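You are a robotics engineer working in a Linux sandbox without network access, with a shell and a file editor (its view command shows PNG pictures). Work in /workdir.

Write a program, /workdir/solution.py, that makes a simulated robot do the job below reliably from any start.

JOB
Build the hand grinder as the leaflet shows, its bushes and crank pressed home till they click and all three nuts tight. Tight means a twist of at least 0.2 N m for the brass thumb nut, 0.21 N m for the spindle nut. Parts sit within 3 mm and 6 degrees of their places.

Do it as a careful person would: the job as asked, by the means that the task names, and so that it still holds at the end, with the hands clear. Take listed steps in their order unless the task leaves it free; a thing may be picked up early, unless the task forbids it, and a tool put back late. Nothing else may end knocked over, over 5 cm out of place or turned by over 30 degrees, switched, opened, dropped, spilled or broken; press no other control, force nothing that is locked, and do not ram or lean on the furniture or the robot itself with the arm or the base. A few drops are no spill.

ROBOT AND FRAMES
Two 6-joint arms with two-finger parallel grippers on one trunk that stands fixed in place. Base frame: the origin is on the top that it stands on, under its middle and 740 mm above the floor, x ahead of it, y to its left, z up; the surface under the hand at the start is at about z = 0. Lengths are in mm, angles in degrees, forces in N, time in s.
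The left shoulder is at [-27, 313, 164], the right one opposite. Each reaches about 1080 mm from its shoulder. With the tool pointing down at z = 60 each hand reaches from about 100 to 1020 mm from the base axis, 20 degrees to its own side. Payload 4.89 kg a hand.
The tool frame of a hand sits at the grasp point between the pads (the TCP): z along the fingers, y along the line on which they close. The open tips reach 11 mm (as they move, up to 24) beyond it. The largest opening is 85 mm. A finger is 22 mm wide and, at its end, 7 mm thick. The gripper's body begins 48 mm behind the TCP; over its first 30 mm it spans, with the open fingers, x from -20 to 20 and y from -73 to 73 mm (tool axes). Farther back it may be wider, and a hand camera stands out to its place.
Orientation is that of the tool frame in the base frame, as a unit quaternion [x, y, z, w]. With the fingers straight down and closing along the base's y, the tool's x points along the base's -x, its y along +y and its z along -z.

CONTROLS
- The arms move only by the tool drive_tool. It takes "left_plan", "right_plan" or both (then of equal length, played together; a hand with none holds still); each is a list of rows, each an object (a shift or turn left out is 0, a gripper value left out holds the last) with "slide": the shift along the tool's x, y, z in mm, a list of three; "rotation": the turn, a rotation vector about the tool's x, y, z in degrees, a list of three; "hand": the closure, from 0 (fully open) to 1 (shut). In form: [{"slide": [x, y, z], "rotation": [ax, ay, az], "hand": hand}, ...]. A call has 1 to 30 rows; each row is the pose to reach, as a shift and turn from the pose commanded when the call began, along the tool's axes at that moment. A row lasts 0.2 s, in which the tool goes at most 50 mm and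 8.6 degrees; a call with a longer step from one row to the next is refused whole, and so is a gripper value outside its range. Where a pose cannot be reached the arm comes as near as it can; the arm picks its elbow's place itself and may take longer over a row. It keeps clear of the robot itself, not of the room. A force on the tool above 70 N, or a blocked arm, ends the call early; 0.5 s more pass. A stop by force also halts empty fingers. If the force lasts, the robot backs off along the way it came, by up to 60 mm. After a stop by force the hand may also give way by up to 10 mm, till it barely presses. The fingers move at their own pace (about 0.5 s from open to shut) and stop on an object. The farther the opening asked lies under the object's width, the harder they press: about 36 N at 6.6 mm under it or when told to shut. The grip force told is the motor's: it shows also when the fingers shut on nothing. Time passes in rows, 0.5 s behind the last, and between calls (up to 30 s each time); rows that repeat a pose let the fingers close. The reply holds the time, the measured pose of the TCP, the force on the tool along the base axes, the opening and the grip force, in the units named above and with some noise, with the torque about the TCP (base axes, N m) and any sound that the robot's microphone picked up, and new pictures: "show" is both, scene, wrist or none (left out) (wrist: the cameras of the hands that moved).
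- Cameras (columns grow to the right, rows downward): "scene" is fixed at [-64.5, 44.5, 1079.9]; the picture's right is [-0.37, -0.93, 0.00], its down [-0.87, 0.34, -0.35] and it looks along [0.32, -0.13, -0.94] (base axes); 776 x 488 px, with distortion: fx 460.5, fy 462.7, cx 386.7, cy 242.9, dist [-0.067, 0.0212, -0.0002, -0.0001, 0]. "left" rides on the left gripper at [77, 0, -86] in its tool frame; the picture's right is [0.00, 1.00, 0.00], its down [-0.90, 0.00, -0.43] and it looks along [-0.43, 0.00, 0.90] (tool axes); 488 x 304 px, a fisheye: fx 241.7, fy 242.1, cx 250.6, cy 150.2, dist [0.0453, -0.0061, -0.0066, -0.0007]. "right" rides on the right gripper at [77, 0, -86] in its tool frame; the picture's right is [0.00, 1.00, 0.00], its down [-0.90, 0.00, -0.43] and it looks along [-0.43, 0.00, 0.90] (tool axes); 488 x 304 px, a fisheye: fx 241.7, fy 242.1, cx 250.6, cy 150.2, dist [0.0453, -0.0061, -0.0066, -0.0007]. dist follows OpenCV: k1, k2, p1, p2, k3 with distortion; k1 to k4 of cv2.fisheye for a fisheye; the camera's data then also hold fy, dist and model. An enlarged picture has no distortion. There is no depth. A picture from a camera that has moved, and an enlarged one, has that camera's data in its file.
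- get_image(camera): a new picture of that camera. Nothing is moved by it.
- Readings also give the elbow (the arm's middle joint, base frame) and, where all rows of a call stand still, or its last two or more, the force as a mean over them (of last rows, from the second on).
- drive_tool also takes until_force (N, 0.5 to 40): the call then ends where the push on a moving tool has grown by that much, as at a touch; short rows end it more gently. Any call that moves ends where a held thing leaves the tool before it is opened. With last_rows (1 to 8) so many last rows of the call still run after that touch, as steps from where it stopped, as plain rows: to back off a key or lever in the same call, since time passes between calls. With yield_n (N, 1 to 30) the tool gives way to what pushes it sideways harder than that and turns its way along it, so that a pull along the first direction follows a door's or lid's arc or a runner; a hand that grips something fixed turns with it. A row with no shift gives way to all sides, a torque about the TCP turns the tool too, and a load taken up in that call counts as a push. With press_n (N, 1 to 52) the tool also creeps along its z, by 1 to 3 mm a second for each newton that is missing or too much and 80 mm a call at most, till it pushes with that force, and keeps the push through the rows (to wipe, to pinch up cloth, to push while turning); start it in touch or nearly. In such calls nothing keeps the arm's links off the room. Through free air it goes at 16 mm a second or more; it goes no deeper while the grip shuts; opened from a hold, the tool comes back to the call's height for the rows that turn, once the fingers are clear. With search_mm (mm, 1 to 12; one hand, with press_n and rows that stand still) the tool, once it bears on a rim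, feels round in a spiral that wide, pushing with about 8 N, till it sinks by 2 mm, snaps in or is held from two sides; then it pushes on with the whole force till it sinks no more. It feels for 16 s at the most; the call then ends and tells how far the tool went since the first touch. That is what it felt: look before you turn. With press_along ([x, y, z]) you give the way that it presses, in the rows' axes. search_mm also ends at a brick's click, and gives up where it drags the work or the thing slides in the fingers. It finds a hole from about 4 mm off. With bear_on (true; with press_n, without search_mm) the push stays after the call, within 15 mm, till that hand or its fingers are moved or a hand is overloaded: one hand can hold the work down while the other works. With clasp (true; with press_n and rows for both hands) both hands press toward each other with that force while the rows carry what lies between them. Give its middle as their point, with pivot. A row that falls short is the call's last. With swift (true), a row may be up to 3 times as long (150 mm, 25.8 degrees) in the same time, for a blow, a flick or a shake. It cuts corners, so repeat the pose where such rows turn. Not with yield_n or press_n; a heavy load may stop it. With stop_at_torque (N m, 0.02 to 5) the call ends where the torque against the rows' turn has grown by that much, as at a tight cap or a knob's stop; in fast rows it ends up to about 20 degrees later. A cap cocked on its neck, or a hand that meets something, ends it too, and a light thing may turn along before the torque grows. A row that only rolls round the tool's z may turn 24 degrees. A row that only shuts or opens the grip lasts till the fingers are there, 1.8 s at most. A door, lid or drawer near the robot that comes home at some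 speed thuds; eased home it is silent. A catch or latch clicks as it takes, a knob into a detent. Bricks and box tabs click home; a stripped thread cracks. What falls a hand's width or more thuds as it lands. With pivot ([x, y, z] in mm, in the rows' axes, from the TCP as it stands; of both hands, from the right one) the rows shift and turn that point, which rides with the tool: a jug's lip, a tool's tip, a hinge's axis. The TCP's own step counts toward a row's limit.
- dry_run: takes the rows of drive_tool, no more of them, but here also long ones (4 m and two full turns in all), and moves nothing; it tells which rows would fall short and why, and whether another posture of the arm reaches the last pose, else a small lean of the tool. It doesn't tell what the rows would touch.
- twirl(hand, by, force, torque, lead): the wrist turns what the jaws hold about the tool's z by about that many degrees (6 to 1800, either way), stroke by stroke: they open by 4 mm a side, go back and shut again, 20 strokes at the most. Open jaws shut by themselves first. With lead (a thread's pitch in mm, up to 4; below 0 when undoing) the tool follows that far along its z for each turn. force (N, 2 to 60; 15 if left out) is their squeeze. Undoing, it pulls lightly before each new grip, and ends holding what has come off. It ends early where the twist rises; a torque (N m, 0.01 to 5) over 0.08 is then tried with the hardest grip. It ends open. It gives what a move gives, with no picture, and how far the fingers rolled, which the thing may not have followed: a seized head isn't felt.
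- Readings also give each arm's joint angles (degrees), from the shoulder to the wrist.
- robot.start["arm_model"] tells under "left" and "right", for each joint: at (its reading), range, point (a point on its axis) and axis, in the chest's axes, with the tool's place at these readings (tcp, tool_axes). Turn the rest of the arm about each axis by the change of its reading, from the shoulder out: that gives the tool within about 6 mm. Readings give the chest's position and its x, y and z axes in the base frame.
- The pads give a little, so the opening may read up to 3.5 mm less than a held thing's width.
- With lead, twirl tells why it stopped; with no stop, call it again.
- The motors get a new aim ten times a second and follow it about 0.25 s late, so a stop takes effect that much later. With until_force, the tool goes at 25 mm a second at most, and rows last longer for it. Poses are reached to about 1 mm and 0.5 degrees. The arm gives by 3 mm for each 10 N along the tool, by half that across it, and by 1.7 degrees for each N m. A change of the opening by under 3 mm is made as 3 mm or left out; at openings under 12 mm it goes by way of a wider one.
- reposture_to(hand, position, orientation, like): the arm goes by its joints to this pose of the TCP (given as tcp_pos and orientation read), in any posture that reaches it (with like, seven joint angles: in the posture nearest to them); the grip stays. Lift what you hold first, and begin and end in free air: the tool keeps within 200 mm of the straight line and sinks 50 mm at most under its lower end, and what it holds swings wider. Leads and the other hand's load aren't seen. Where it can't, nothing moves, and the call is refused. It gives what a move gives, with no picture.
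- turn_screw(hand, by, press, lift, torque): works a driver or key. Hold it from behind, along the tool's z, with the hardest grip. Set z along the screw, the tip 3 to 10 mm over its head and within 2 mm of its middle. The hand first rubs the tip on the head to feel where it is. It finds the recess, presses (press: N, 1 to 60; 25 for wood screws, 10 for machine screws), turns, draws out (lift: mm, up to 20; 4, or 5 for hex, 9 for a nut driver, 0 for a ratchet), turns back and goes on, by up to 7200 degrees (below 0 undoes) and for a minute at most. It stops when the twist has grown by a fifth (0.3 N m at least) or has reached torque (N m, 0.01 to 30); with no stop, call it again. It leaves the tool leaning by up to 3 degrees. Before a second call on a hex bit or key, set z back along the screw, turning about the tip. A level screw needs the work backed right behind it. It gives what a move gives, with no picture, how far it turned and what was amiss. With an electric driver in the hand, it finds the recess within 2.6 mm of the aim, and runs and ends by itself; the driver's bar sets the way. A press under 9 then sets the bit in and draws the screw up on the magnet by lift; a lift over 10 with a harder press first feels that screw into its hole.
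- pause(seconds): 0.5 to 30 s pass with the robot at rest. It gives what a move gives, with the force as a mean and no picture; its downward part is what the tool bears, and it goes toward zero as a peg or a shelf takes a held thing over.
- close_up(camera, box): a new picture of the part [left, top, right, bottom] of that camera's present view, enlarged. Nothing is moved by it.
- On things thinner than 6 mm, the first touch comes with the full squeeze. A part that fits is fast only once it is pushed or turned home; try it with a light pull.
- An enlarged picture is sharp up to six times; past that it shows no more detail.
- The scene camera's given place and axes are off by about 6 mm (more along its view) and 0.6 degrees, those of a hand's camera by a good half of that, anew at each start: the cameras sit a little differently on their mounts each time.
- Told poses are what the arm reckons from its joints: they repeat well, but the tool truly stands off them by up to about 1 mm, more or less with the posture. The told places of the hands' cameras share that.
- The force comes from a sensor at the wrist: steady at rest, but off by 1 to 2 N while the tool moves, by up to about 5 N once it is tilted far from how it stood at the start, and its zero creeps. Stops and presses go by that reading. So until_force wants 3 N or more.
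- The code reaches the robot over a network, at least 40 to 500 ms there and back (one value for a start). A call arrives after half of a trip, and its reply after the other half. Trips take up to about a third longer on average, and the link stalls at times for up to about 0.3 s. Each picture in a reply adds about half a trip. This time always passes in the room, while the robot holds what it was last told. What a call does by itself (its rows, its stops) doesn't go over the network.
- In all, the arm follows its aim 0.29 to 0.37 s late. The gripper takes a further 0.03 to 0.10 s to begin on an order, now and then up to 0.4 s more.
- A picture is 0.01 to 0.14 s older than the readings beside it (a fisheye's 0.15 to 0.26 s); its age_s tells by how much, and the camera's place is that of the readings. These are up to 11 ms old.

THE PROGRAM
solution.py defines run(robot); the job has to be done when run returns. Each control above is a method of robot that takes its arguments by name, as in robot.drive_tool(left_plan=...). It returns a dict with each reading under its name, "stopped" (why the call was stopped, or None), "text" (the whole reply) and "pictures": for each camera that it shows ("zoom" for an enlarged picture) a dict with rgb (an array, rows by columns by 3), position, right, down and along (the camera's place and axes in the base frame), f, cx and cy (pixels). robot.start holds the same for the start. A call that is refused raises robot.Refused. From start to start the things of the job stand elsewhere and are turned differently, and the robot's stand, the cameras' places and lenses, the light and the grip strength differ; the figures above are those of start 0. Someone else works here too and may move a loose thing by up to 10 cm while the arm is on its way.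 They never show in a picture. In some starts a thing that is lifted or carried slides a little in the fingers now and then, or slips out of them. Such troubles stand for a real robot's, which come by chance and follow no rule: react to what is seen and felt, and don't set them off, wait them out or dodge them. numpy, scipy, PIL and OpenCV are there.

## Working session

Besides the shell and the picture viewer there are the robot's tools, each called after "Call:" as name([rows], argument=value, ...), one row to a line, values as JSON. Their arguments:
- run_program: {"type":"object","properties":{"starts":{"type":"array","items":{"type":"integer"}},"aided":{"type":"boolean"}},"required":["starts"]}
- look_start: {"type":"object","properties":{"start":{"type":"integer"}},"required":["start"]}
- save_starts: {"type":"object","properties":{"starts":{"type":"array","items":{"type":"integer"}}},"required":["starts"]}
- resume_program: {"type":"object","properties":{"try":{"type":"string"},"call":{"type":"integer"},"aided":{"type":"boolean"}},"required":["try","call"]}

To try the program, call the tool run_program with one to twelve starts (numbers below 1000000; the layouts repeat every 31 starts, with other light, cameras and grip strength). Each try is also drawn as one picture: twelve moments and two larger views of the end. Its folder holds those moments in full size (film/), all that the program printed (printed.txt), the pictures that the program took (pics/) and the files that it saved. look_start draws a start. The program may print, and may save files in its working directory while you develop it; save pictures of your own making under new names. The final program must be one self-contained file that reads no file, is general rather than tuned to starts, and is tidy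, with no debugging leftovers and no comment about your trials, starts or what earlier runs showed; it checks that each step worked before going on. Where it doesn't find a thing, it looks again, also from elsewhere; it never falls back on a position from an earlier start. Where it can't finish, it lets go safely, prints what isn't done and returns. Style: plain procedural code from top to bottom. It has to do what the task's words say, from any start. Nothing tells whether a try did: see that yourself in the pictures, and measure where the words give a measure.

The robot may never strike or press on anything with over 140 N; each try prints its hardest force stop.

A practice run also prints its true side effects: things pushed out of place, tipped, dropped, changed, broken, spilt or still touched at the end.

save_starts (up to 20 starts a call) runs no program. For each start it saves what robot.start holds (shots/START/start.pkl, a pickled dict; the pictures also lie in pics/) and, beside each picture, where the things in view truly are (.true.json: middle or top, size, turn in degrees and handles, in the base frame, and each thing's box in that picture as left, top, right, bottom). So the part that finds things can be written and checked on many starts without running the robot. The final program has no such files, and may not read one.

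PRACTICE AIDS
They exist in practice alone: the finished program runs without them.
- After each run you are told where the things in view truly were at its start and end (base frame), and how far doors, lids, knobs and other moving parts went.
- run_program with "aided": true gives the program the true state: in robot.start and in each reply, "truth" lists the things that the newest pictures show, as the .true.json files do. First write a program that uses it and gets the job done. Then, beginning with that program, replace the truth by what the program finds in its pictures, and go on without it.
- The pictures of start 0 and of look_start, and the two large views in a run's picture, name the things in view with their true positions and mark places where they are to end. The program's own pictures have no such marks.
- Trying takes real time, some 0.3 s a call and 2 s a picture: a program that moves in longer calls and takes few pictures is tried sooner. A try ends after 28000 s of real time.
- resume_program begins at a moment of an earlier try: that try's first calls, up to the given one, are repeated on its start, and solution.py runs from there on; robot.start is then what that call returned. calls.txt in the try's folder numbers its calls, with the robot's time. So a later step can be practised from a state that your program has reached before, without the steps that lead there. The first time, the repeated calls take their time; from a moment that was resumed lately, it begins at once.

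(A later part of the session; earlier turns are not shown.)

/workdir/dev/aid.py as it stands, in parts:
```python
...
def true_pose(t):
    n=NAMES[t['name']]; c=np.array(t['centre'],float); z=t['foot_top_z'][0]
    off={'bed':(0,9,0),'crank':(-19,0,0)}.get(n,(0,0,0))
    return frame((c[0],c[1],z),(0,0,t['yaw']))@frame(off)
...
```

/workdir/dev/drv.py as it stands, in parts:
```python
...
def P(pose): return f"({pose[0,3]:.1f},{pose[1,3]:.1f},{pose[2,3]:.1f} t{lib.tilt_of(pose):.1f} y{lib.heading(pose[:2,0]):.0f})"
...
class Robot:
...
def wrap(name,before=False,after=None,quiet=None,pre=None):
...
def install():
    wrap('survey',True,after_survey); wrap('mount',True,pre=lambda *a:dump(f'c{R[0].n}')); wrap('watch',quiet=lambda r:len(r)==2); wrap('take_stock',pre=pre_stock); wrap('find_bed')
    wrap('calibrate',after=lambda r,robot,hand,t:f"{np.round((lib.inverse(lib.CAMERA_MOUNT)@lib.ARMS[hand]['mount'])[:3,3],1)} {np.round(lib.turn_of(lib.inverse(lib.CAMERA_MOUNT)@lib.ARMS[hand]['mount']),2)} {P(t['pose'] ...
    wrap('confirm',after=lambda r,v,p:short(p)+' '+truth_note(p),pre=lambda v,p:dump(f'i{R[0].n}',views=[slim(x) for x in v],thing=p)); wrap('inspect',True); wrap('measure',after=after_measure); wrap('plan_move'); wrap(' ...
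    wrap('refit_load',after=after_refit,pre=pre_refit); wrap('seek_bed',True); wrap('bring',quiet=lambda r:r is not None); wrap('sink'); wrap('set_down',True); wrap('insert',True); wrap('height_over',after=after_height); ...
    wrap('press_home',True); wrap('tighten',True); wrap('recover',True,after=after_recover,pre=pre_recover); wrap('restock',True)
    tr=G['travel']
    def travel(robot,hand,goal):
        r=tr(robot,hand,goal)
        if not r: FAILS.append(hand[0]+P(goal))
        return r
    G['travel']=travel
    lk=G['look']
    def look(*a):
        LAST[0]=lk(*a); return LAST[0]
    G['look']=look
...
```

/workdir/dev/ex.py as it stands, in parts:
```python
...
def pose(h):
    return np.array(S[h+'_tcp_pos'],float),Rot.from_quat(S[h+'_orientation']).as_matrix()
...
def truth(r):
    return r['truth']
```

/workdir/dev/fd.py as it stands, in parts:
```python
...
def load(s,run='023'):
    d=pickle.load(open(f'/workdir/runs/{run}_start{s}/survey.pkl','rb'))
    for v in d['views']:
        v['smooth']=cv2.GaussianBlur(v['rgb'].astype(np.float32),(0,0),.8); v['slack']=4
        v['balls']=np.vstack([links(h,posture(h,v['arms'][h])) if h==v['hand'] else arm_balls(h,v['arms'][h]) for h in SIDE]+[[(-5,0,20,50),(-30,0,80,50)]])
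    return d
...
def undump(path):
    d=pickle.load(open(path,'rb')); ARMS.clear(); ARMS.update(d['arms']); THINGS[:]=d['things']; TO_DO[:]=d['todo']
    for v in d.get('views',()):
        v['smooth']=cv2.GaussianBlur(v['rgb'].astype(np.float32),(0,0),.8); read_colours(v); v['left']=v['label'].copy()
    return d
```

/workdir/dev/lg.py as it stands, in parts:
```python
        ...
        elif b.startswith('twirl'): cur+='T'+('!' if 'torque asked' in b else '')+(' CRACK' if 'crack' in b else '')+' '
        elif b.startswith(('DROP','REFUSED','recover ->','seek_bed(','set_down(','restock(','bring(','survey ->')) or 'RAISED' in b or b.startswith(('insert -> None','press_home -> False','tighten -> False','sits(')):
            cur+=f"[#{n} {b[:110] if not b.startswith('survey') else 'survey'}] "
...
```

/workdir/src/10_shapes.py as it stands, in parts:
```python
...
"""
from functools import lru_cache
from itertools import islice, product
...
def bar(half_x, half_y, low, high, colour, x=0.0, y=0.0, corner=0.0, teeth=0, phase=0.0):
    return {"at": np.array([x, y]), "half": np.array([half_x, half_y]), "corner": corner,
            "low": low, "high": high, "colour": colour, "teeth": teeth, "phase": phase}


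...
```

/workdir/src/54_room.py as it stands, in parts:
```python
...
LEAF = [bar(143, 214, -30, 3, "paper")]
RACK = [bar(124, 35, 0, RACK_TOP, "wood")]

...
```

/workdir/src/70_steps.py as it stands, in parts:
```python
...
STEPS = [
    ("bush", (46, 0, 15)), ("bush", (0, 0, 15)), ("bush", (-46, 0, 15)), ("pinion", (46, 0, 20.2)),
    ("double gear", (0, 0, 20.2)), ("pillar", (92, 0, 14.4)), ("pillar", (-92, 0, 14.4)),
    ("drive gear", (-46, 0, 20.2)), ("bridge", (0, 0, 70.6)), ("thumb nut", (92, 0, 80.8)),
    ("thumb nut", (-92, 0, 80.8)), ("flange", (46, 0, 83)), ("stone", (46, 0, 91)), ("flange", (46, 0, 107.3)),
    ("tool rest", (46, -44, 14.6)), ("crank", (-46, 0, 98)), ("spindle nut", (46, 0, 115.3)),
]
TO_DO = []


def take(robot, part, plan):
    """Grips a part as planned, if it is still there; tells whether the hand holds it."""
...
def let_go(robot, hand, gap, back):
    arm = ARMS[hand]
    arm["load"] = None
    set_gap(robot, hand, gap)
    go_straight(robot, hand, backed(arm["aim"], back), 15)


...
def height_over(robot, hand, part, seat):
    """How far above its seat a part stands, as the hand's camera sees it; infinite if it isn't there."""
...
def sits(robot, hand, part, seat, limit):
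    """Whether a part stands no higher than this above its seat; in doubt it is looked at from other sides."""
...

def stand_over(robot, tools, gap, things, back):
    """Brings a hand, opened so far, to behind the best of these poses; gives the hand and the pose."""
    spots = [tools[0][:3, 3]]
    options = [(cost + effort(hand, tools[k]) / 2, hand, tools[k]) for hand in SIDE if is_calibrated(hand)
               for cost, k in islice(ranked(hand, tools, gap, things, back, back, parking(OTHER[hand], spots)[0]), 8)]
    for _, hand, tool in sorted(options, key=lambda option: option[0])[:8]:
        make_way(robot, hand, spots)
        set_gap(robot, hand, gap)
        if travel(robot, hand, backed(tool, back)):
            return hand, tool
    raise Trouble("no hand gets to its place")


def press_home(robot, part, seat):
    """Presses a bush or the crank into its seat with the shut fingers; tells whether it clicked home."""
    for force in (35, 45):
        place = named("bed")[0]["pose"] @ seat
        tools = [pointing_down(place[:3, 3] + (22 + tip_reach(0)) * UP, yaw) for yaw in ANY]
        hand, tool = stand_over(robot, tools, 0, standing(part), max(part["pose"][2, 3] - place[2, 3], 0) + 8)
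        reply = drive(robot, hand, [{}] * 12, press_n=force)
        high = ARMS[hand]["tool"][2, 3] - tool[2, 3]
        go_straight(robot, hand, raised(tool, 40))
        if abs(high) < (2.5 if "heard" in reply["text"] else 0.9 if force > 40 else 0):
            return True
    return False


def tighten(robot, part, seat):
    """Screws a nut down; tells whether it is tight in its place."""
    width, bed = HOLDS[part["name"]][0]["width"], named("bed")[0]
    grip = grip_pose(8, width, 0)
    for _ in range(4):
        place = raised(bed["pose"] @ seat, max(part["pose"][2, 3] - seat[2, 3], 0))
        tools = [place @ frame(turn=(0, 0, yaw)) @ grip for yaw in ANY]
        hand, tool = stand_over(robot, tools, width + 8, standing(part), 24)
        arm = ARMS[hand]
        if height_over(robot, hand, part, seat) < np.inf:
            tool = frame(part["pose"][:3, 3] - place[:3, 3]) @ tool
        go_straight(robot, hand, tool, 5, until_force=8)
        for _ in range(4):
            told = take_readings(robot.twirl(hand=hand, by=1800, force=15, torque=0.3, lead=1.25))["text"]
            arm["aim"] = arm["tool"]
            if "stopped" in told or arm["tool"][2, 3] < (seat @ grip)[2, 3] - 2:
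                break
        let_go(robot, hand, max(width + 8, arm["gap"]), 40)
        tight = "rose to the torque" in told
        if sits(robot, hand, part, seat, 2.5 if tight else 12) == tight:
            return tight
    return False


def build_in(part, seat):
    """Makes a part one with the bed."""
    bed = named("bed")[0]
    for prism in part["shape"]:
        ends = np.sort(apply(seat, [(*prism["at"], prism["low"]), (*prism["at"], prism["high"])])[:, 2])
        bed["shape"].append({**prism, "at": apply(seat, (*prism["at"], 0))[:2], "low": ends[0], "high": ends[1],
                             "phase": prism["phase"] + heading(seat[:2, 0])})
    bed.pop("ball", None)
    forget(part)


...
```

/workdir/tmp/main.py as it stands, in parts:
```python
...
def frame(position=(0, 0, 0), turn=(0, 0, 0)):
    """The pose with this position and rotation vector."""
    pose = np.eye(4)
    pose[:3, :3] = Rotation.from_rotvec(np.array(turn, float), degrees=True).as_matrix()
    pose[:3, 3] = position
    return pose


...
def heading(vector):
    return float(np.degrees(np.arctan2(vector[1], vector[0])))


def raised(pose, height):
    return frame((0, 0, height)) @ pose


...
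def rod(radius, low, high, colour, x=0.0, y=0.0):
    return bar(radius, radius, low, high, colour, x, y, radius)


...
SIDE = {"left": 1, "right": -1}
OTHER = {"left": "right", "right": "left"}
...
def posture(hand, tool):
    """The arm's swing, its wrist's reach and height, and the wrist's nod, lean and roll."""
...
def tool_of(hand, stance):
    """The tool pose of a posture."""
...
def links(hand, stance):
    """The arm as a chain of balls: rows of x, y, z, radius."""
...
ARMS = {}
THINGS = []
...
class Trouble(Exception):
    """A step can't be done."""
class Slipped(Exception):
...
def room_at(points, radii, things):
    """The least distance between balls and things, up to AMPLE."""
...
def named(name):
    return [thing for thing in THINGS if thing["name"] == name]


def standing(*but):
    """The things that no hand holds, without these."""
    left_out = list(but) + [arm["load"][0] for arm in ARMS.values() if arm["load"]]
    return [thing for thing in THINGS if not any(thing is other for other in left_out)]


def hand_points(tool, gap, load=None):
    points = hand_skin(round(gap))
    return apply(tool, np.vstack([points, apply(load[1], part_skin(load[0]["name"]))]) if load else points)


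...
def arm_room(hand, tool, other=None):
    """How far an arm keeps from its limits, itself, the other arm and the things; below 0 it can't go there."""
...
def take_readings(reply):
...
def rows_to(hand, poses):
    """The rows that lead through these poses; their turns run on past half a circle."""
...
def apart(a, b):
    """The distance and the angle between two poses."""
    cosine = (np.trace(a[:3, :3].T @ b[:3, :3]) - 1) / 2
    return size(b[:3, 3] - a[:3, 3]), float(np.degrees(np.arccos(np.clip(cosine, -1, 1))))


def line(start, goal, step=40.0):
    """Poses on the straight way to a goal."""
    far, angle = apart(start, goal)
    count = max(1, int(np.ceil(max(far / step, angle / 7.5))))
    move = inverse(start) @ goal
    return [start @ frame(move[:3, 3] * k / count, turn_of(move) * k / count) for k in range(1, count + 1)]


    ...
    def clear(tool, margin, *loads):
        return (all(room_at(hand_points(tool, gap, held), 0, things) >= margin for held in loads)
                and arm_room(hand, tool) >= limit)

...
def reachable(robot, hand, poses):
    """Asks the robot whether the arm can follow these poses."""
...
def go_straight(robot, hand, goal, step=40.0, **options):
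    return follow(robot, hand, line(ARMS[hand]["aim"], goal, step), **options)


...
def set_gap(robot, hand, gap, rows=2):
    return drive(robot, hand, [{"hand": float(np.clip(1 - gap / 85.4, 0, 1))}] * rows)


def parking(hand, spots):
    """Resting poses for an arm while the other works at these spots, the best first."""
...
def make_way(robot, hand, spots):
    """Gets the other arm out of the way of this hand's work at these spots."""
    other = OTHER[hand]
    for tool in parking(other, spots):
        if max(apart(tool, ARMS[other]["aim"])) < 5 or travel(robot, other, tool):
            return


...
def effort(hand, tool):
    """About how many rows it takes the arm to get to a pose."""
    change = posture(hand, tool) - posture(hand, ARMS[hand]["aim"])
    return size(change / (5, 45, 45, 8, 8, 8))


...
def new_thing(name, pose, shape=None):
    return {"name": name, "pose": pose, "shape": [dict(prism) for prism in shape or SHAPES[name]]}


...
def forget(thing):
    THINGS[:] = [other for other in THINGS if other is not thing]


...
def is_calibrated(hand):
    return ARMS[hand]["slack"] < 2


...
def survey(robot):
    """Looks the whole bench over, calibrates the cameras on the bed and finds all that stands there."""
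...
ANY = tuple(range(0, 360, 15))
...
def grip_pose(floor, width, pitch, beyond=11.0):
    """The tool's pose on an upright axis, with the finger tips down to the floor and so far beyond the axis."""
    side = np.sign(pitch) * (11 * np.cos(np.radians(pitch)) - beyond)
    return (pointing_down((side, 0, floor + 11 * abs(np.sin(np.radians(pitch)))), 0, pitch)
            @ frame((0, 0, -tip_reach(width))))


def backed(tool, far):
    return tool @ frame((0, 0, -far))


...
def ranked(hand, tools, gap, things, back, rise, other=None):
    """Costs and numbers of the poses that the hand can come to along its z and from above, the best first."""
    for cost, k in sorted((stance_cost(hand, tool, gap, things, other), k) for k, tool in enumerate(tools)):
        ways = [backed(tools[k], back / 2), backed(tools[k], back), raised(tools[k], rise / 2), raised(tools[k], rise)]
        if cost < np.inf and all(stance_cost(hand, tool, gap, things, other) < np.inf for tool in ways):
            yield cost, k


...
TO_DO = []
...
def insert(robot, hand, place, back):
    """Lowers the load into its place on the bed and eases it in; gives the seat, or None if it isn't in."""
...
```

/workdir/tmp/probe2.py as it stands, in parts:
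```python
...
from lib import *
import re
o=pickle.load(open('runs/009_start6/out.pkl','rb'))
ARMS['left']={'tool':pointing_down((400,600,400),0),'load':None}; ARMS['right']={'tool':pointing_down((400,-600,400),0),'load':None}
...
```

View /workdir/tmp/a.png

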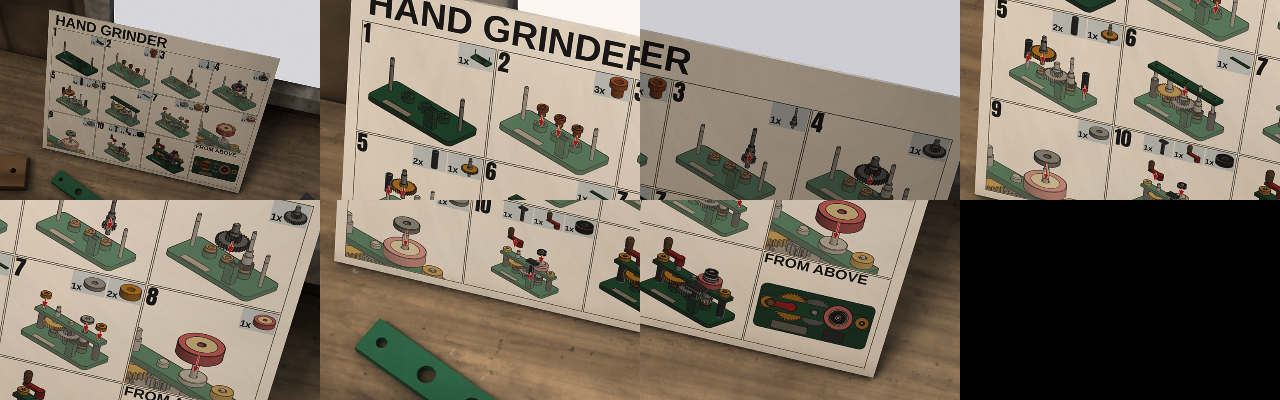

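```bash
cd /workdir; sed -n 655,659p runs/034_start12/calls.txt; cat > dev/sand.py <<'E'
import sys; sys.path.insert(0,'/workdir/dev')
import drv, lib, pickle
from lib import *
from drv import log, P
def setup(robot,path):
    d=pickle.load(open(path,'rb')); ARMS.clear(); ARMS.update(d['arms']); THINGS[:]=d['things']; TO_DO[:]=d['todo']
    st=pickle.load(open('/workdir/shots/12/start.pkl','rb'))
    for h in SIDE: ARMS[h].update(lens=st['pictures'][h],load=None)
    if robot:
        take_readings(robot.pause(seconds=0.5))
        for a in ARMS.values(): a['aim']=a['tool']
def tell(robot,*names):
    robot.truth={}
    for c in('scene','left','right'): robot.get_image(camera=c)
    print([(t['name'],t['centre'],t['yaw'],t['tilt']) for t in robot.truth.values() if any(w in t['name'] for w in names)])
def state(h):
    a=ARMS[h]; return f"{h} {P(a['tool'])} gap {a['gap']} F{a['force']} T{a['torque']}"
SWEEP=[rod(33,6,46,'grey'),rod(60,46,60,'grey'),rod(78,60,145,'grey'),rod(104,112,170,'grey'),rod(45,170,285,'grey')]
def plan(cands,nut_tools,things):
    out=[]
    for h in SIDE:
        o=OTHER[h]
        ns=sorted(nut_tools,key=lambda t:abs(posture(o,t)[5]))[0]
        far=tool_of(o,np.array([SIDE[o]*80,420,610,0,0,0]))
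        for tag,tool,gap in cands:
            room=min(room_at(hand_points(backed(tool,b),gap),0,things) for b in(0,15,30,60))
            if room<0.5: continue
            own=arm_room(h,tool,far)
            if own<0: continue
            a,b=links(h,posture(h,tool)),links(o,posture(o,ns))
            ll=(cdist(a[:,:3],b[:,:3])-a[:,3:]-b[:,3]).min()
            out.append((round(min(room,6)*3+min(own,30)+min(ll,60),1),h,tag,round(room,1),round(own),round(ll),tool,ns,gap))
    return sorted(out,key=lambda x:-x[0])
def options(mode):
    bed=named('bed')[0]; nut=bed['pose']@frame((46,0,122.5))
    nut_tools=[nut@frame(turn=(0,0,y))@grip_pose(8,30.6,0) for y in ANY]
    things=standing(*named('spindle nut'))+[new_thing('sweep',raised(nut,-7),SWEEP)]
    if mode=='stone': c=[((y,p,f),bed['pose']@frame((46,0,91),(0,0,y))@grip_pose(f,56,p,7.5),62) for y in ANY for p in(62,76,90,-62,-76,-90) for f in(2,6)]
    if mode=='trap': c=[((y,p,f),bed['pose']@frame((-92,0,81),(0,0,y))@grip_pose(f,26.6,p),34) for y in(0,180) for p in(0,6,-6) for f in(5,7)]
    if mode=='handle': c=[((y,p,f),bed['pose']@frame((-86,0,98),(0,0,y))@grip_pose(f,18,p),28) for y in ANY for p in(0,25,-25,50,-50) for f in(34,)]
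    return plan(c,nut_tools,things)
def experiment(robot,mode):
    setup(robot,'/workdir/runs/034_start12/c629.pkl')
    tell(robot,'bed','crank','spindle','stone','gear','rest')
    for t in named('spindle nut'): forget(t)
    _,h,tag,room,own,ll,tool,ns,gap=options(mode)[0]; o=OTHER[h]; print(h,tag,room,own,ll)
    spot=[ns[:3,3]]
    THINGS.append(new_thing('spindle nut',named('bed')[0]['pose']@frame((46,0,122.5))))
    make_way(robot,h,spot); make_way(robot,o,spot)
    set_gap(robot,o,39); print(travel(robot,o,backed(ns,24)), go_straight(robot,o,ns,5,until_force=8))
    set_gap(robot,h,gap)
    ar=lib.arm_room; far=tool_of(o,np.array([SIDE[o]*80,420,610,0,0,0]))
    if not travel(robot,h,backed(tool,90)):
        lib.arm_room=lambda hand,t,other=None: ar(hand,t,far)
        print('coarse check skipped',travel(robot,h,backed(tool,90)))
    print(robot.dry_run(**{h+'_plan':rows_to(h,line(ARMS[h]['aim'],tool,10))})['text'][:200])
    print(go_straight(robot,h,tool,5,until_force=8),state(h),apart(ARMS[h]['tool'],tool))
    set_gap(robot,h,0,4); print(state(h))
    for k in range(4):
        r=take_readings(robot.twirl(hand=o,by=1800,force=15,torque=0.3,lead=1.25))
        print([l for l in r['text'].split('\n') if l.startswith(('stop','fingers','heard'))],state(o),state(h))
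        tell(robot,'bed','crank','spindle','stone')
        if 'stopped' in r['text']: break
    for c in('scene',h,o): robot.get_image(camera=c)
if __name__=='__main__':
    setup(None,'/workdir/runs/034_start12/c629.pkl')
    for m in('stone','trap','handle'): print(m,[x[:6] for x in options(m)[:6]])
E
python dev/sand.py; cat > solution.py <<'E'
import sys; sys.path.insert(0,'/workdir/dev')
import drv, sand
def run(robot):
    drv.run(robot, lambda r: sand.experiment(r,'stone'))
E
```

```text
655 1338.4 s drive_tool
656 1338.4 s close_up
657 1338.7 s get_image
658 1340.8 s drive_tool
659 1340.9 s dry_run
stone [(np.float64(85.4), 'right', (60, -76, 6), np.float64(0.6), 24, 157), (np.float64(74.5), 'left', (135, -76, 6), np.float64(0.6), 13, 149), (np.float64(66.8), 'right', (75, -76, 2), np.float64(0.6), 5, 136), (np.float64(66.8), 'right', (75, -76, 6), np.float64(0.6), 5, 138), (np.float64(61.7), 'left', (120, -76, 6), np.float64(0.6), 0, 116), (np.float64(22.1), 'left', (255, -76, 6), np.float64(0.6), 0, 20)]
trap []
handle [(np.float64(102.3), 'right', (15, -50, 34), np.float64(5.1), 27, 207), (np.float64(102.3), 'right', (30, -50, 34), np.float64(5.1), 27, 200), (np.float64(102.3), 'right', (45, -50, 34), np.float64(5.1), 27, 188), (np.float64(102.3), 'right', (60, -50, 34), np.float64(5.1), 27, 172), (np.float64(102.3), 'right', (75, -50, 34), np.float64(5.1), 27, 152), (np.float64(102.3), 'right', (195, 50, 34), np.float64(5.1), 27, 207)]
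```

Call:
resume_program(try="034_start12", call=657, aided=true)

```text
start 12: the program ran to its end; ended at 1552 s after 36 calls; force stops 0; side effects: hg stone is still touched; picture: runs/035_start12/film.png
truly, at the start (base frame, mm): grinder bed middle [290.0, 29.0, 49.0], turned 91.0 degrees; drive gear middle [356.0, 532.0, 46.0], turned 150.0 degrees; double gear middle [555.0, 402.0, 34.0], turned 173.0 degrees; pinion spindle middle [309.0, 234.0, 56.0], turned -105.0 degrees; spacer pillar middle [423.0, -126.0, 50.0], turned -89.0 degrees; spacer pillar middle [424.0, -181.0, 50.0], turned -89.0 degrees; bridge bar middle [398.0, 37.0, 5.0], turned -94.0 degrees; steel flange middle [170.0, -84.0, 4.0], turned -139.0 degrees; small grindstone middle [49.0, -163.0, 8.0], turned 101.0 degrees; steel flange middle [238.0, -270.0, 4.0], turned 58.0 degrees; tool rest middle [593.0, -326.0, 42.0], turned -47.0 degrees; bronze bush middle [231.0, 412.0, 11.0], turned 52.0 degrees; bronze bush middle [78.0, 249.0, 11.0], turned -88.0 degrees; bronze bush middle [148.0, 135.0, 11.0], turned -137.0 degrees; brass thumb nut middle [484.0, 47.0, 7.0], turned -20.0 degrees; brass thumb nut middle [141.0, 82.0, 7.0], turned 151.0 degrees
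truly, at the end (base frame, mm): grinder bed middle [289.0, 30.0, 49.0], turned 91.0 degrees; drive gear middle [281.0, -16.0, 66.0], turned 12.0 degrees; double gear middle [280.0, 30.0, 54.0], turned -135.0 degrees; pinion spindle middle [279.0, 76.0, 76.0], turned 166.0 degrees; bridge bar middle [280.0, 30.0, 76.0], turned -89.0 degrees; steel flange middle [279.0, 76.0, 87.0], turned -117.0 degrees; small grindstone middle [279.0, 76.0, 99.0], turned 117.0 degrees; steel flange middle [279.0, 76.0, 111.0], turned 73.0 degrees; tool rest middle [323.0, 76.0, 57.0], turned -89.0 degrees; bronze bush middle [281.0, -16.0, 27.0], turned -36.0 degrees; bronze bush middle [280.0, 30.0, 27.0], turned -132.0 degrees; bronze bush middle [279.0, 76.0, 27.0], turned -82.0 degrees; brass thumb nut middle [281.0, -62.0, 88.0], turned -77.0 degrees; brass thumb nut middle [278.0, 122.0, 88.0], turned 138.0 degrees; spindle nut middle [279.0, 76.0, 122.0], turned 63.0 degrees; hand crank middle [280.0, -36.0, 126.0], turned 88.0 degrees
[('grinder bed', [289.0, 30.0, 49.0], 91.0, 0), ('drive gear', [280.0, -16.0, 66.0], 15.0, 0), ('double gear', [280.0, 30.0, 54.0], -145.0, 0), ('pinion spindle', [279.0, 76.0, 76.0], -168.0, 0), ('small grindstone', [280.0, 76.0, 99.0], 117.0, 0), ('tool rest', [323.0, 76.0, 57.0], -89.0, 0), ('spindle nut', [279.0, 76.0, 130.0], 152.0, 0), ('hand crank', [281.0, -36.0, 126.0], 92.0, 0), ('gear block', [400.0, 320.0, 12.0], -90.0, 0)]
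right (60, -76, 6) 0.6 24 157
True None
every row is in reach
None right (292.7,69.1,112.5 t103.9 y-29) gap 61.6 F[-0.6  0.6 -1.1] T[0.04 0.05 0.07] (1.2289488998854923, 0.17957953381835356)
right (292.7,68.9,112.5 t104.0 y-29) gap 54.8 F[-0.5  0.3 -0.7] T[0.02 0.05 0.09]
['fingers rolled: 1050.0'] left (279.2,75.7,150.5 t179.3 y-14) gap 45.1 F[ 0.1  0.5 -0.5] T[-0.09  0.02  0.01] right (292.4,68.9,112.5 t104.0 y-29) gap 54.8 F[-0.9  0.8 -1.3] T[0.05 0.1  0.11]
[('grinder bed', [289.0, 30.0, 49.0], 91.0, 0), ('pinion spindle', [279.0, 76.0, 76.0], -179.0, 0), ('small grindstone', [279.0, 76.0, 99.0], 117.0, 0), ('spindle nut', [279.0, 76.0, 126.0], -178.0, 0), ('hand crank', [281.0, -36.0, 126.0], 91.0, 0)]
['fingers rolled: 900.0'] left (279.1,76.0,146.5 t179.4 y-14) gap 45.1 F[0.1 0.3 0.5] T[-0.07  0.02  0.03] right (292.5,68.8,112.5 t104.0 y-29) gap 54.8 F[-0.7  0.7 -1.4] T[0.04 0.1  0.1 ]
[('grinder bed', [289.0, 30.0, 49.0], 91.0, 0), ('pinion spindle', [279.0, 76.0, 76.0], 168.0, 0), ('small grindstone', [279.0, 76.0, 99.0], 117.0, 0), ('spindle nut', [279.0, 76.0, 123.0], 3.0, 0), ('hand crank', [280.0, -36.0, 126.0], 89.0, 0)]
['fingers rolled: 257.0', 'stopped: the twist at the wrist rose to the torque asked for'] left (278.6,76.6,145.9 t179.6 y109) gap 45.1 F[0.2 0.6 0.4] T[-0.11  0.05  0.01] right (292.4,68.8,112.4 t104.0 y-29) gap 54.8 F[-1.9  0.1 -2.1] T[0.04 0.18 0.06]
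[('grinder bed', [289.0, 30.0, 49.0], 91.0, 0), ('pinion spindle', [279.0, 76.0, 76.0], 166.0, 0), ('small grindstone', [279.0, 76.0, 99.0], 117.0, 0), ('spindle nut', [279.0, 76.0, 122.0], 63.0, 0), ('hand crank', [280.0, -36.0, 126.0], 88.0, 0)]
todo 1 robot 1552s real 1124s cpu 22s pics 0
```

```bash
cd /workdir; cat >> dev/sand.py <<'E'
def probe(robot,o,sign,steps):
    set_gap(robot,o,0,4); out=[]
    for k in range(steps):
        take_readings(robot.drive_tool(**{o+'_plan':[{'rotation':[0,0,sign*1.0]}]*4})); a=ARMS[o]
        out.append((round(heading(a['tool'][:2,0]),1),float(a['torque'][2])))
        if sign>0 and abs(a['torque'][2])>0.34: break
    print(out); a['aim']=a['tool']; set_gap(robot,o,45,4)
def verify(robot):
    experiment(robot,'stone'); o='left'; ARMS[o]['aim']=ARMS[o]['tool']
    probe(robot,o,1,10); tell(robot,'spindle','stone')
    probe(robot,o,-1,25); tell(robot,'spindle','stone')
E
python - <<'E'
s=open('/workdir/dev/sand.py').read()
a=s.index("if __name__"); b=s.index("def probe")
open('/workdir/dev/sand.py','w').write(s[:a]+s[b:])
E
sed -i "s/lambda r: sand.experiment(r,'stone')/sand.verify/" solution.py
```

```text
(no output)
```

Call:
resume_program(try="034_start12", call=657, aided=true)

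```text
start 12: the program ran to its end; ended at 1601 s after 73 calls; force stops 0; side effects: hg stone is still touched; picture: runs/036_start12/film.png
truly, at the start (base frame, mm): grinder bed middle [290.0, 29.0, 49.0], turned 91.0 degrees; drive gear middle [356.0, 532.0, 46.0], turned 150.0 degrees; double gear middle [555.0, 402.0, 34.0], turned 173.0 degrees; pinion spindle middle [309.0, 234.0, 56.0], turned -105.0 degrees; spacer pillar middle [423.0, -126.0, 50.0], turned -89.0 degrees; spacer pillar middle [424.0, -181.0, 50.0], turned -89.0 degrees; bridge bar middle [398.0, 37.0, 5.0], turned -94.0 degrees; steel flange middle [170.0, -84.0, 4.0], turned -139.0 degrees; small grindstone middle [49.0, -163.0, 8.0], turned 101.0 degrees; steel flange middle [238.0, -270.0, 4.0], turned 58.0 degrees; tool rest middle [593.0, -326.0, 42.0], turned -47.0 degrees; bronze bush middle [231.0, 412.0, 11.0], turned 52.0 degrees; bronze bush middle [78.0, 249.0, 11.0], turned -88.0 degrees; bronze bush middle [148.0, 135.0, 11.0], turned -137.0 degrees; brass thumb nut middle [484.0, 47.0, 7.0], turned -20.0 degrees; brass thumb nut middle [141.0, 82.0, 7.0], turned 151.0 degrees
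truly, at the end (base frame, mm): grinder bed middle [289.0, 30.0, 49.0], turned 91.0 degrees; drive gear middle [281.0, -16.0, 66.0], turned 12.0 degrees; double gear middle [280.0, 30.0, 54.0], turned -135.0 degrees; pinion spindle middle [279.0, 76.0, 76.0], turned 167.0 degrees; spacer pillar middle [278.0, 121.0, 43.0], turned -103.0 degrees; bridge bar middle [280.0, 30.0, 76.0], turned -89.0 degrees; steel flange middle [279.0, 76.0, 87.0], turned -117.0 degrees; small grindstone middle [279.0, 76.0, 99.0], turned 118.0 degrees; steel flange middle [279.0, 76.0, 111.0], turned 74.0 degrees; tool rest middle [323.0, 76.0, 57.0], turned -89.0 degrees; bronze bush middle [281.0, -16.0, 27.0], turned -36.0 degrees; bronze bush middle [280.0, 30.0, 27.0], turned -132.0 degrees; bronze bush middle [279.0, 76.0, 27.0], turned -82.0 degrees; brass thumb nut middle [281.0, -62.0, 88.0], turned -77.0 degrees; brass thumb nut middle [278.0, 122.0, 88.0], turned 138.0 degrees; spindle nut middle [279.0, 76.0, 122.0], turned 83.0 degrees
('gear block', [400.0, 320.0, 12.0], -90.0, 0)]
right (60, -76, 6) 0.6 24 157
True None
every row is in reach
None right (291.8,68.8,112.6 t103.9 y-29) gap 61.6 F[-1.1  1.  -1.1] T[0.02 0.04 0.1 ] (0.4152487055936982, 0.22180557360661846)
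right (291.9,68.7,112.6 t103.9 y-29) gap 54.8 F[-0.8  0.8 -0.9] T[0.05 0.07 0.1 ]
['fingers rolled: 1050.0'] left (279.1,75.5,149.9 t179.3 y-14) gap 45.1 F[ 0.6  0.7 -0.4] T[-0.11  0.09  0.03] right (291.7,68.7,112.6 t103.9 y-29) gap 54.8 F[-1.2  0.8 -1.3] T[0.04 0.05 0.05]
[('grinder bed', [289.0, 30.0, 49.0], 91.0, 0), ('pinion spindle', [279.0, 76.0, 76.0], 178.0, 0), ('small grindstone', [279.0, 76.0, 99.0], 117.0, 0), ('spindle nut', [279.0, 76.0, 126.0], -178.0, 0), ('hand crank', [281.0, -36.0, 126.0], 90.0, 0)]
['fingers rolled: 900.0'] left (278.5,75.4,146.5 t179.7 y-14) gap 45.1 F[0.3 0.6 0. ] T[-0.09  0.05  0.02] right (291.7,68.7,112.6 t103.9 y-29) gap 54.8 F[-1.   1.1 -1.6] T[0.05 0.09 0.12]
[('grinder bed', [289.0, 30.0, 49.0], 91.0, 0), ('pinion spindle', [279.0, 76.0, 76.0], 168.0, 0), ('small grindstone', [279.0, 76.0, 99.0], 117.0, 0), ('spindle nut', [279.0, 76.0, 123.0], 3.0, 0), ('hand crank', [280.0, -36.0, 126.0], 89.0, 0)]
['fingers rolled: 257.0', 'stopped: the twist at the wrist rose to the torque asked for'] left (279.0,75.7,145.1 t179.7 y109) gap 45.1 F[ 0.2  0.2 -0.1] T[-0.07  0.05  0.02] right (291.7,68.7,112.4 t103.9 y-29) gap 54.8 F[-1.   0.3 -2. ] T[0.1  0.17 0.07]
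[('grinder bed', [289.0, 30.0, 49.0], 91.0, 0), ('pinion spindle', [279.0, 76.0, 76.0], 166.0, 0), ('small grindstone', [279.0, 76.0, 99.0], 117.0, 0), ('spindle nut', [279.0, 76.0, 122.0], 63.0, 0), ('hand crank', [280.0, -36.0, 126.0], 88.0, 0)]
[(108.1, 0.28), (107.2, 0.17), (106.3, 0.35)]
[('pinion spindle', [279.0, 76.0, 76.0], 166.0, 0), ('small grindstone', [279.0, 76.0, 99.0], 117.0, 0), ('spindle nut', [279.0, 76.0, 122.0], 62.0, 0)]
[(106.5, -0.09), (107.4, -0.17), (108.4, -0.19), (109.5, -0.17), (110.4, -0.28), (111.5, -0.15), (112.2, -0.08), (113.4, -0.12), (114.4, -0.13), (115.4, -0.25), (116.5, -0.32), (117.5, -0.1), (118.2, -0.25), (119.5, -0.23), (120.2, -0.23), (121.4, -0.22), (122.6, -0.12), (123.3, -0.05), (124.6, -0.03), (125.4, -0.07), (126.6, -0.26), (127.4, -0.25), (128.4, -0.26), (129.7, -0.17), (130.5, -0.09)]
[('pinion spindle', [279.0, 76.0, 76.0], 167.0, 0), ('small grindstone', [279.0, 76.0, 99.0], 118.0, 0), ('spindle nut', [279.0, 76.0, 122.0], 83.0, 0)]
todo 1 robot 1601s real 569s cpu 23s pics 0
```

```bash
cd /workdir; cat >> dev/sand.py <<'E'
def harder(robot):
    import io,contextlib
    with contextlib.redirect_stdout(io.StringIO()): experiment(robot,'stone')
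    o='left'; tell(robot,'spindle','stone')
    for tq in (0.3,0.4,0.5,0.65,0.8):
        r=take_readings(robot.twirl(hand=o,by=1800,force=15,torque=tq,lead=1.25))
        print(tq,[l for l in r['text'].split('\n') if l.startswith(('stop','fingers','heard','strokes'))],state('right'))
        tell(robot,'spindle','stone','bed')
        if 'rose' not in r['text']: break
E
sed -i "s/sand.verify/sand.harder/" solution.py
```

```text
(no output)
```

Call:
resume_program(try="034_start12", call=657, aided=true)

```text
start 12: the program ran to its end; ended at 1707 s after 64 calls; force stops 0; side effects: hg stone is still touched; picture: runs/037_start12/film.png
truly, at the start (base frame, mm): grinder bed middle [290.0, 29.0, 49.0], turned 91.0 degrees; drive gear middle [356.0, 532.0, 46.0], turned 150.0 degrees; double gear middle [555.0, 402.0, 34.0], turned 173.0 degrees; pinion spindle middle [309.0, 234.0, 56.0], turned -105.0 degrees; spacer pillar middle [423.0, -126.0, 50.0], turned -89.0 degrees; spacer pillar middle [424.0, -181.0, 50.0], turned -89.0 degrees; bridge bar middle [398.0, 37.0, 5.0], turned -94.0 degrees; steel flange middle [170.0, -84.0, 4.0], turned -139.0 degrees; small grindstone middle [49.0, -163.0, 8.0], turned 101.0 degrees; steel flange middle [238.0, -270.0, 4.0], turned 58.0 degrees; tool rest middle [593.0, -326.0, 42.0], turned -47.0 degrees; bronze bush middle [231.0, 412.0, 11.0], turned 52.0 degrees; bronze bush middle [78.0, 249.0, 11.0], turned -88.0 degrees; bronze bush middle [148.0, 135.0, 11.0], turned -137.0 degrees; brass thumb nut middle [484.0, 47.0, 7.0], turned -20.0 degrees; brass thumb nut middle [141.0, 82.0, 7.0], turned 151.0 degrees
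truly, at the end (base frame, mm): grinder bed middle [289.0, 30.0, 49.0], turned 91.0 degrees; drive gear middle [281.0, -16.0, 66.0], turned 13.0 degrees; double gear middle [280.0, 30.0, 54.0], turned -137.0 degrees; pinion spindle middle [279.0, 76.0, 76.0], turned 171.0 degrees; bridge bar middle [280.0, 30.0, 76.0], turned -89.0 degrees; steel flange middle [279.0, 76.0, 87.0], turned -111.0 degrees; small grindstone middle [279.0, 76.0, 99.0], turned 116.0 degrees; steel flange middle [279.0, 76.0, 111.0], turned 72.0 degrees; tool rest middle [323.0, 76.0, 57.0], turned -89.0 degrees; bronze bush middle [281.0, -16.0, 27.0], turned -36.0 degrees; bronze bush middle [280.0, 30.0, 27.0], turned -132.0 degrees; bronze bush middle [279.0, 76.0, 27.0], turned -82.0 degrees; brass thumb nut middle [281.0, -62.0, 88.0], turned -77.0 degrees; brass thumb nut middle [278.0, 122.0, 88.0], turned 138.0 degrees; spindle nut middle [279.0, 76.0, 122.0], turned 31.0 degrees; hand crank middle [280.0, -36.0, 126.0], turned 89.0 degrees
[('pinion spindle', [279.0, 76.0, 76.0], 173.0, 0), ('small grindstone', [279.0, 76.0, 99.0], 117.0, 0), ('spindle nut', [279.0, 75.0, 122.0], 67.0, 0)]
0.3 ['fingers rolled: 0.0', 'strokes: 2', 'stopped: the twist at the wrist rose to the torque asked for'] right (292.2,68.5,112.8 t104.1 y-29) gap 54.8 F[-0.7  0.3 -1.5] T[0.03 0.12 0.09]
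[('grinder bed', [289.0, 30.0, 49.0], 91.0, 0), ('pinion spindle', [279.0, 75.0, 76.0], 173.0, 0), ('small grindstone', [279.0, 76.0, 99.0], 117.0, 0), ('spindle nut', [279.0, 75.0, 122.0], 62.0, 0)]
0.4 ['fingers rolled: 0.0', 'strokes: 2', 'stopped: the twist at the wrist rose to the torque asked for'] right (292.1,68.5,112.8 t104.1 y-29) gap 54.8 F[-0.9  0.1 -1.7] T[0.05 0.13 0.05]
[('grinder bed', [289.0, 30.0, 49.0], 91.0, 0), ('pinion spindle', [279.0, 75.0, 76.0], 173.0, 0), ('small grindstone', [279.0, 76.0, 99.0], 117.0, 0), ('spindle nut', [279.0, 75.0, 122.0], 55.0, 0)]
0.5 ['fingers rolled: 7.0', 'strokes: 2', 'stopped: the twist at the wrist rose to the torque asked for'] right (292.3,68.7,112.8 t104.1 y-29) gap 54.8 F[-1.8  0.2 -1.1] T[0.   0.1  0.07]
[('grinder bed', [289.0, 30.0, 49.0], 91.0, 0), ('pinion spindle', [279.0, 76.0, 76.0], 173.0, 0), ('small grindstone', [279.0, 76.0, 99.0], 117.0, 0), ('spindle nut', [279.0, 76.0, 122.0], 42.0, 0)]
0.65 ['fingers rolled: 276.0', 'strokes: 5', 'stopped: the twist at the wrist rose to the torque asked for'] right (292.4,68.8,112.7 t104.1 y-29) gap 54.8 F[-0.9  0.7 -1.3] T[-0.01  0.09  0.12]
[('grinder bed', [289.0, 30.0, 49.0], 91.0, 0), ('pinion spindle', [279.0, 76.0, 76.0], 172.0, 0), ('small grindstone', [279.0, 76.0, 99.0], 116.0, 0), ('spindle nut', [279.0, 76.0, 122.0], 48.0, 0)]
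0.8 ['fingers rolled: 607.0', 'strokes: 10', 'stopped: it turns too hard, or the strokes slip, at about 0.72 N m'] right (292.4,68.8,112.6 t104.2 y-29) gap 54.8 F[-0.8  0.8 -1.8] T[0.05 0.1  0.11]
[('grinder bed', [289.0, 30.0, 49.0], 91.0, 0), ('pinion spindle', [279.0, 76.0, 76.0], 171.0, 0), ('small grindstone', [279.0, 76.0, 99.0], 116.0, 0), ('spindle nut', [279.0, 76.0, 122.0], 31.0, 0)]
todo 1 robot 1707s real 810s cpu 21s pics 0
```

```bash
cd /workdir; python - <<'E'
def sub(f,a,b):
    s=open(f).read(); assert s.count(a)==1,(f,a,s.count(a)); open(f,'w').write(s.replace(a,b))
F='src/70_steps.py'
sub(F,'''    ("tool rest", (46, -44, 14.6)), ("crank", (-46, 0, 98)), ("spindle nut", (46, 0, 115.3)),
''','''    ("spindle nut", (46, 0, 115.3)), ("tool rest", (46, -44, 14.6)), ("crank", (-46, 0, 98)),
''')
s=open(F).read()
a=s.index('def stand_over'); b=s.index('def press_home')
s=s[:a]+'''def stand_over(robot, tools, gap, things, back, hands=tuple(SIDE)):
    """Brings a hand, opened so far, to behind the best of these poses; gives the hand and the pose."""
    spots = [tools[0][:3, 3]]
    options = [(cost + effort(hand, tools[k]) / 2, hand, tools[k]) for hand in hands if is_calibrated(hand)
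               for cost, k in islice(ranked(hand, tools, gap, things, back, back, parking(OTHER[hand], spots)[0]), 8)]
    for _, hand, tool in sorted(options, key=lambda option: option[0])[:8]:
        make_way(robot, hand, spots)
        set_gap(robot, hand, gap)
        if travel(robot, hand, backed(tool, back)):
            return hand, tool
    raise Trouble("no hand gets to its place")


'''+s[b:]
a=s.index('def tighten'); b=s.index('def build_in')
s=s[:a]+'''def stone_holds(hand, above):
    """Poses in which a hand can grip the stone from the side while the other works above it, the best first."""
    stone = named("bed")[0]["pose"] @ frame(dict(STEPS)["stone"])
    things, holds = standing() + [new_thing("twirl", stone, TWIRL_ROOM)], []
    for yaw, pitch, floor in product(ANY, (-90, -76, -62, 90), (2, 7)):
        tool = stone @ frame(turn=(0, 0, yaw)) @ grip_pose(floor, 56, pitch, 7.5)
        free = min(arm_room(hand, backed(tool, 100), above), arm_room(hand, tool, raised(above, 100)))
        if free > 0:
            room = min(room_at(hand_points(backed(tool, far), 68), 0, things) for far in (0, 25, 50, 100))
            holds += [(150 / (room + 1) + 150 / (free + 8) + effort(hand, tool) / 8, tool)] * bool(room > 1.5)
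    return [tool for _, tool in sorted(holds, key=lambda option: option[0])]


def hold_stone(robot, hand):
    """Grips the stone, so that the spindle can't turn along with its nut; tells whether the hand holds it."""
    arm = ARMS[hand]
    set_gap(robot, hand, 68)
    for tool in stone_holds(hand, ARMS[OTHER[hand]]["aim"])[:8]:
        if travel(robot, hand, backed(tool, 100)) and reachable(robot, hand, line(arm["aim"], tool, 10)):
            go_straight(robot, hand, backed(tool, 60))
            if not go_straight(robot, hand, tool, 5, until_force=8):
                set_gap(robot, hand, 0, 4)
                if abs(arm["gap"] - 55) < 4:
                    return True
            let_go(robot, hand, 68, 100)
    return False


def twirl_down(robot, hand, lowest_tool):
    """Turns the nut between the fingers till it is tight or the hand is as low as it may go; tells which."""
    arm = ARMS[hand]
    for _ in range(5):
        told = take_readings(robot.twirl(hand=hand, by=1800, force=15, torque=TIGHT, lead=1.25))["text"]
        arm["aim"] = arm["tool"]
        if "stopped" in told or arm["tool"][2, 3] < lowest_tool:
            break
    slipped_at = re.search(r"at about ([\\d.]+) N m", told)
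    return "rose to the torque" in told or bool(slipped_at) and float(slipped_at[1]) > 0.7 * TIGHT


def tighten(robot, part, seat):
    """Screws a nut down; tells whether it is tight in its place."""
    width, bed = HOLDS[part["name"]][0]["width"], named("bed")[0]
    grip, on_spindle, hands = grip_pose(8, width, 0), part["name"] == "spindle nut", list(SIDE)
    for _ in range(4):
        place = raised(bed["pose"] @ seat, max(part["pose"][2, 3] - seat[2, 3], 0))
        tools = [place @ frame(turn=(0, 0, yaw)) @ grip for yaw in ANY]
        hand, tool = stand_over(robot, tools, width + 8, standing(part), 24, hands)
        if on_spindle and not hold_stone(robot, OTHER[hand]):
            hands = [OTHER[hand]]
            continue
        if height_over(robot, hand, part, seat) < np.inf:
            tool = frame(part["pose"][:3, 3] - place[:3, 3]) @ tool
        go_straight(robot, hand, tool, 5, until_force=8)
        tight = twirl_down(robot, hand, (seat @ grip)[2, 3] - 2)
        let_go(robot, hand, max(width + 8, ARMS[hand]["gap"]), 40)
        if on_spindle:
            let_go(robot, OTHER[hand], 68, 100)
        if sits(robot, hand, part, seat, 2.5 if tight else 12) == tight:
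            return tight
    return False


'''+s[b:]
s=s.replace('''TO_DO = []
''','''TO_DO = []
TIGHT = 0.4  # N m
TWIRL_ROOM = [rod(33, 30, 70, "grey"), rod(60, 70, 84, "grey"), rod(78, 84, 170, "grey"), rod(104, 136, 195, "grey")]
''')
open(F,'w').write(s)
sub('src/10_shapes.py','from functools import','import re\nfrom functools import')
sub('src/54_room.py','RACK = [bar(124, 35, 0, RACK_TOP, "wood")]','RACK = [bar(124, 35, 0, RACK_TOP, "wood"), bar(105, 5, RACK_TOP, 36, "wood")]')
sub('dev/drv.py',"wrap('tighten',True);","wrap('tighten',True); wrap('hold_stone',after=lambda r,robot,h:P(lib.ARMS[h]['tool'])+str(lib.ARMS[h]['force']));")
sub('dev/lg.py',"'tighten -> False',","'tighten -> False','hold_stone(',")
E
cat > tmp/t2.py <<'E'
import sys; sys.path.insert(0,'dev')
from fd import *
import json,glob
d=undump('runs/034_start12/c629.pkl')
bed=named('bed')[0]; bed['shape']=bed['shape'][:-6]; print([ (p['low'],p['high']) for p in bed['shape'][-3:]])
keep=[t for t in THINGS if t['name'] in('wall','leaflet','rack')]; by0=bed['pose'][1,3]
rng=np.random.default_rng(0)
for s in range(20):
    T=[t for t in pickle.load(open(f'runs/023_start{s}/survey.pkl','rb'))['truth']] if glob.glob(f'runs/023_start{s}/survey.pkl') else []
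    for f in glob.glob(f'shots/{s}/pics/*.true.json'):
        j=json.load(open(f)); T+=j if isinstance(j,list) else j.get('things',[])
    t=[t for t in T if t['name']=='grinder bed'][0]
    out=[]
    for extra in (0,60,120,180):
        bed['pose']=true_pose(t)@frame(turn=(0,0,extra)); dy=bed['pose'][1,3]-by0
        THINGS[:]=[bed]+[{**k,'pose':frame((0,dy,0))@k['pose'],'shape':RACK if k['name']=='rack' else k['shape']} for k in keep]
        for k in THINGS[1:]: k.pop('ball',None)
        r=''
        for h in SIDE:
            for hh in SIDE: ARMS[hh]['aim']=tool_of(hh,np.array([SIDE[hh]*80,420,610,0,0,0]))
            tools=[bed['pose']@frame((46,0,122),(0,0,y))@grip_pose(8,30.6,0) for y in ANY]
            k=next(ranked(h,tools,39,standing(),24,24),None)
            r+=f"{h[0]}:"+('-' if k is None else str(len(stone_holds(OTHER[h],backed(tools[k[1]],24)))))+' '
        out.append(r)
    print(s,t['centre'][:2],out)
E
time python tmp/t2.py
```

```text
[(np.float64(107.8), np.float64(114.4)), (np.float64(107.3), np.float64(115.3)), (np.float64(107.3), np.float64(114.7))]
0 [183.0, -56.0] ['l:8 r:1 ', 'l:3 r:2 ', 'l:4 r:4 ', 'l:0 r:6 ']
1 [168.0, -128.0] ['l:1 r:2 ', 'l:3 r:3 ', 'l:0 r:4 ', 'l:0 r:0 ']
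2 [312.0, -564.0] ['l:- r:0 ', 'l:- r:0 ', 'l:- r:0 ', 'l:- r:0 ']
3 [287.0, -31.0] ['l:4 r:5 ', 'l:0 r:2 ', 'l:4 r:0 ', 'l:4 r:1 ']
4 [205.0, -48.0] ['l:5 r:4 ', 'l:0 r:4 ', 'l:4 r:0 ', 'l:1 r:2 ']
5 [174.0, 181.0] ['l:5 r:0 ', 'l:3 r:0 ', 'l:1 r:- ', 'l:2 r:0 ']
6 [317.0, 73.0] ['l:5 r:2 ', 'l:0 r:1 ', 'l:0 r:2 ', 'l:2 r:6 ']
7 [246.0, 105.0] ['l:3 r:0 ', 'l:4 r:3 ', 'l:0 r:2 ', 'l:0 r:2 ']
8 [257.0, -15.0] ['l:4 r:1 ', 'l:2 r:4 ', 'l:0 r:3 ', 'l:0 r:4 ']
9 [282.0, -39.0] ['l:4 r:2 ', 'l:6 r:0 ', 'l:2 r:2 ', 'l:2 r:3 ']
10 [251.0, -68.0] ['l:4 r:0 ', 'l:6 r:0 ', 'l:4 r:4 ', 'l:0 r:2 ']
11 [187.0, 93.0] ['l:4 r:2 ', 'l:4 r:4 ', 'l:1 r:2 ', 'l:3 r:0 ']
12 [290.0, 29.0] ['l:0 r:2 ', 'l:0 r:4 ', 'l:6 r:0 ', 'l:4 r:2 ']
13 [193.0, -187.0] ['l:- r:0 ', 'l:0 r:0 ', 'l:2 r:3 ', 'l:2 r:3 ']
14 [311.0, 24.0] ['l:5 r:2 ', 'l:4 r:1 ', 'l:2 r:2 ', 'l:2 r:3 ']
15 [292.0, 139.0] ['l:5 r:0 ', 'l:6 r:4 ', 'l:0 r:3 ', 'l:0 r:2 ']
16 [299.0, 35.0] ['l:5 r:1 ', 'l:6 r:0 ', 'l:1 r:2 ', 'l:4 r:5 ']
17 [304.0, -36.0] ['l:4 r:2 ', 'l:6 r:0 ', 'l:3 r:0 ', 'l:1 r:1 ']
18 [271.0, -25.0] ['l:7 r:2 ', 'l:4 r:0 ', 'l:2 r:2 ', 'l:1 r:3 ']
19 [190.0, 18.0] ['l:0 r:0 ', 'l:4 r:0 ', 'l:6 r:2 ', 'l:2 r:4 ']
real	2m0.099s
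user	1m59.914s
sys	0m0.180s
```

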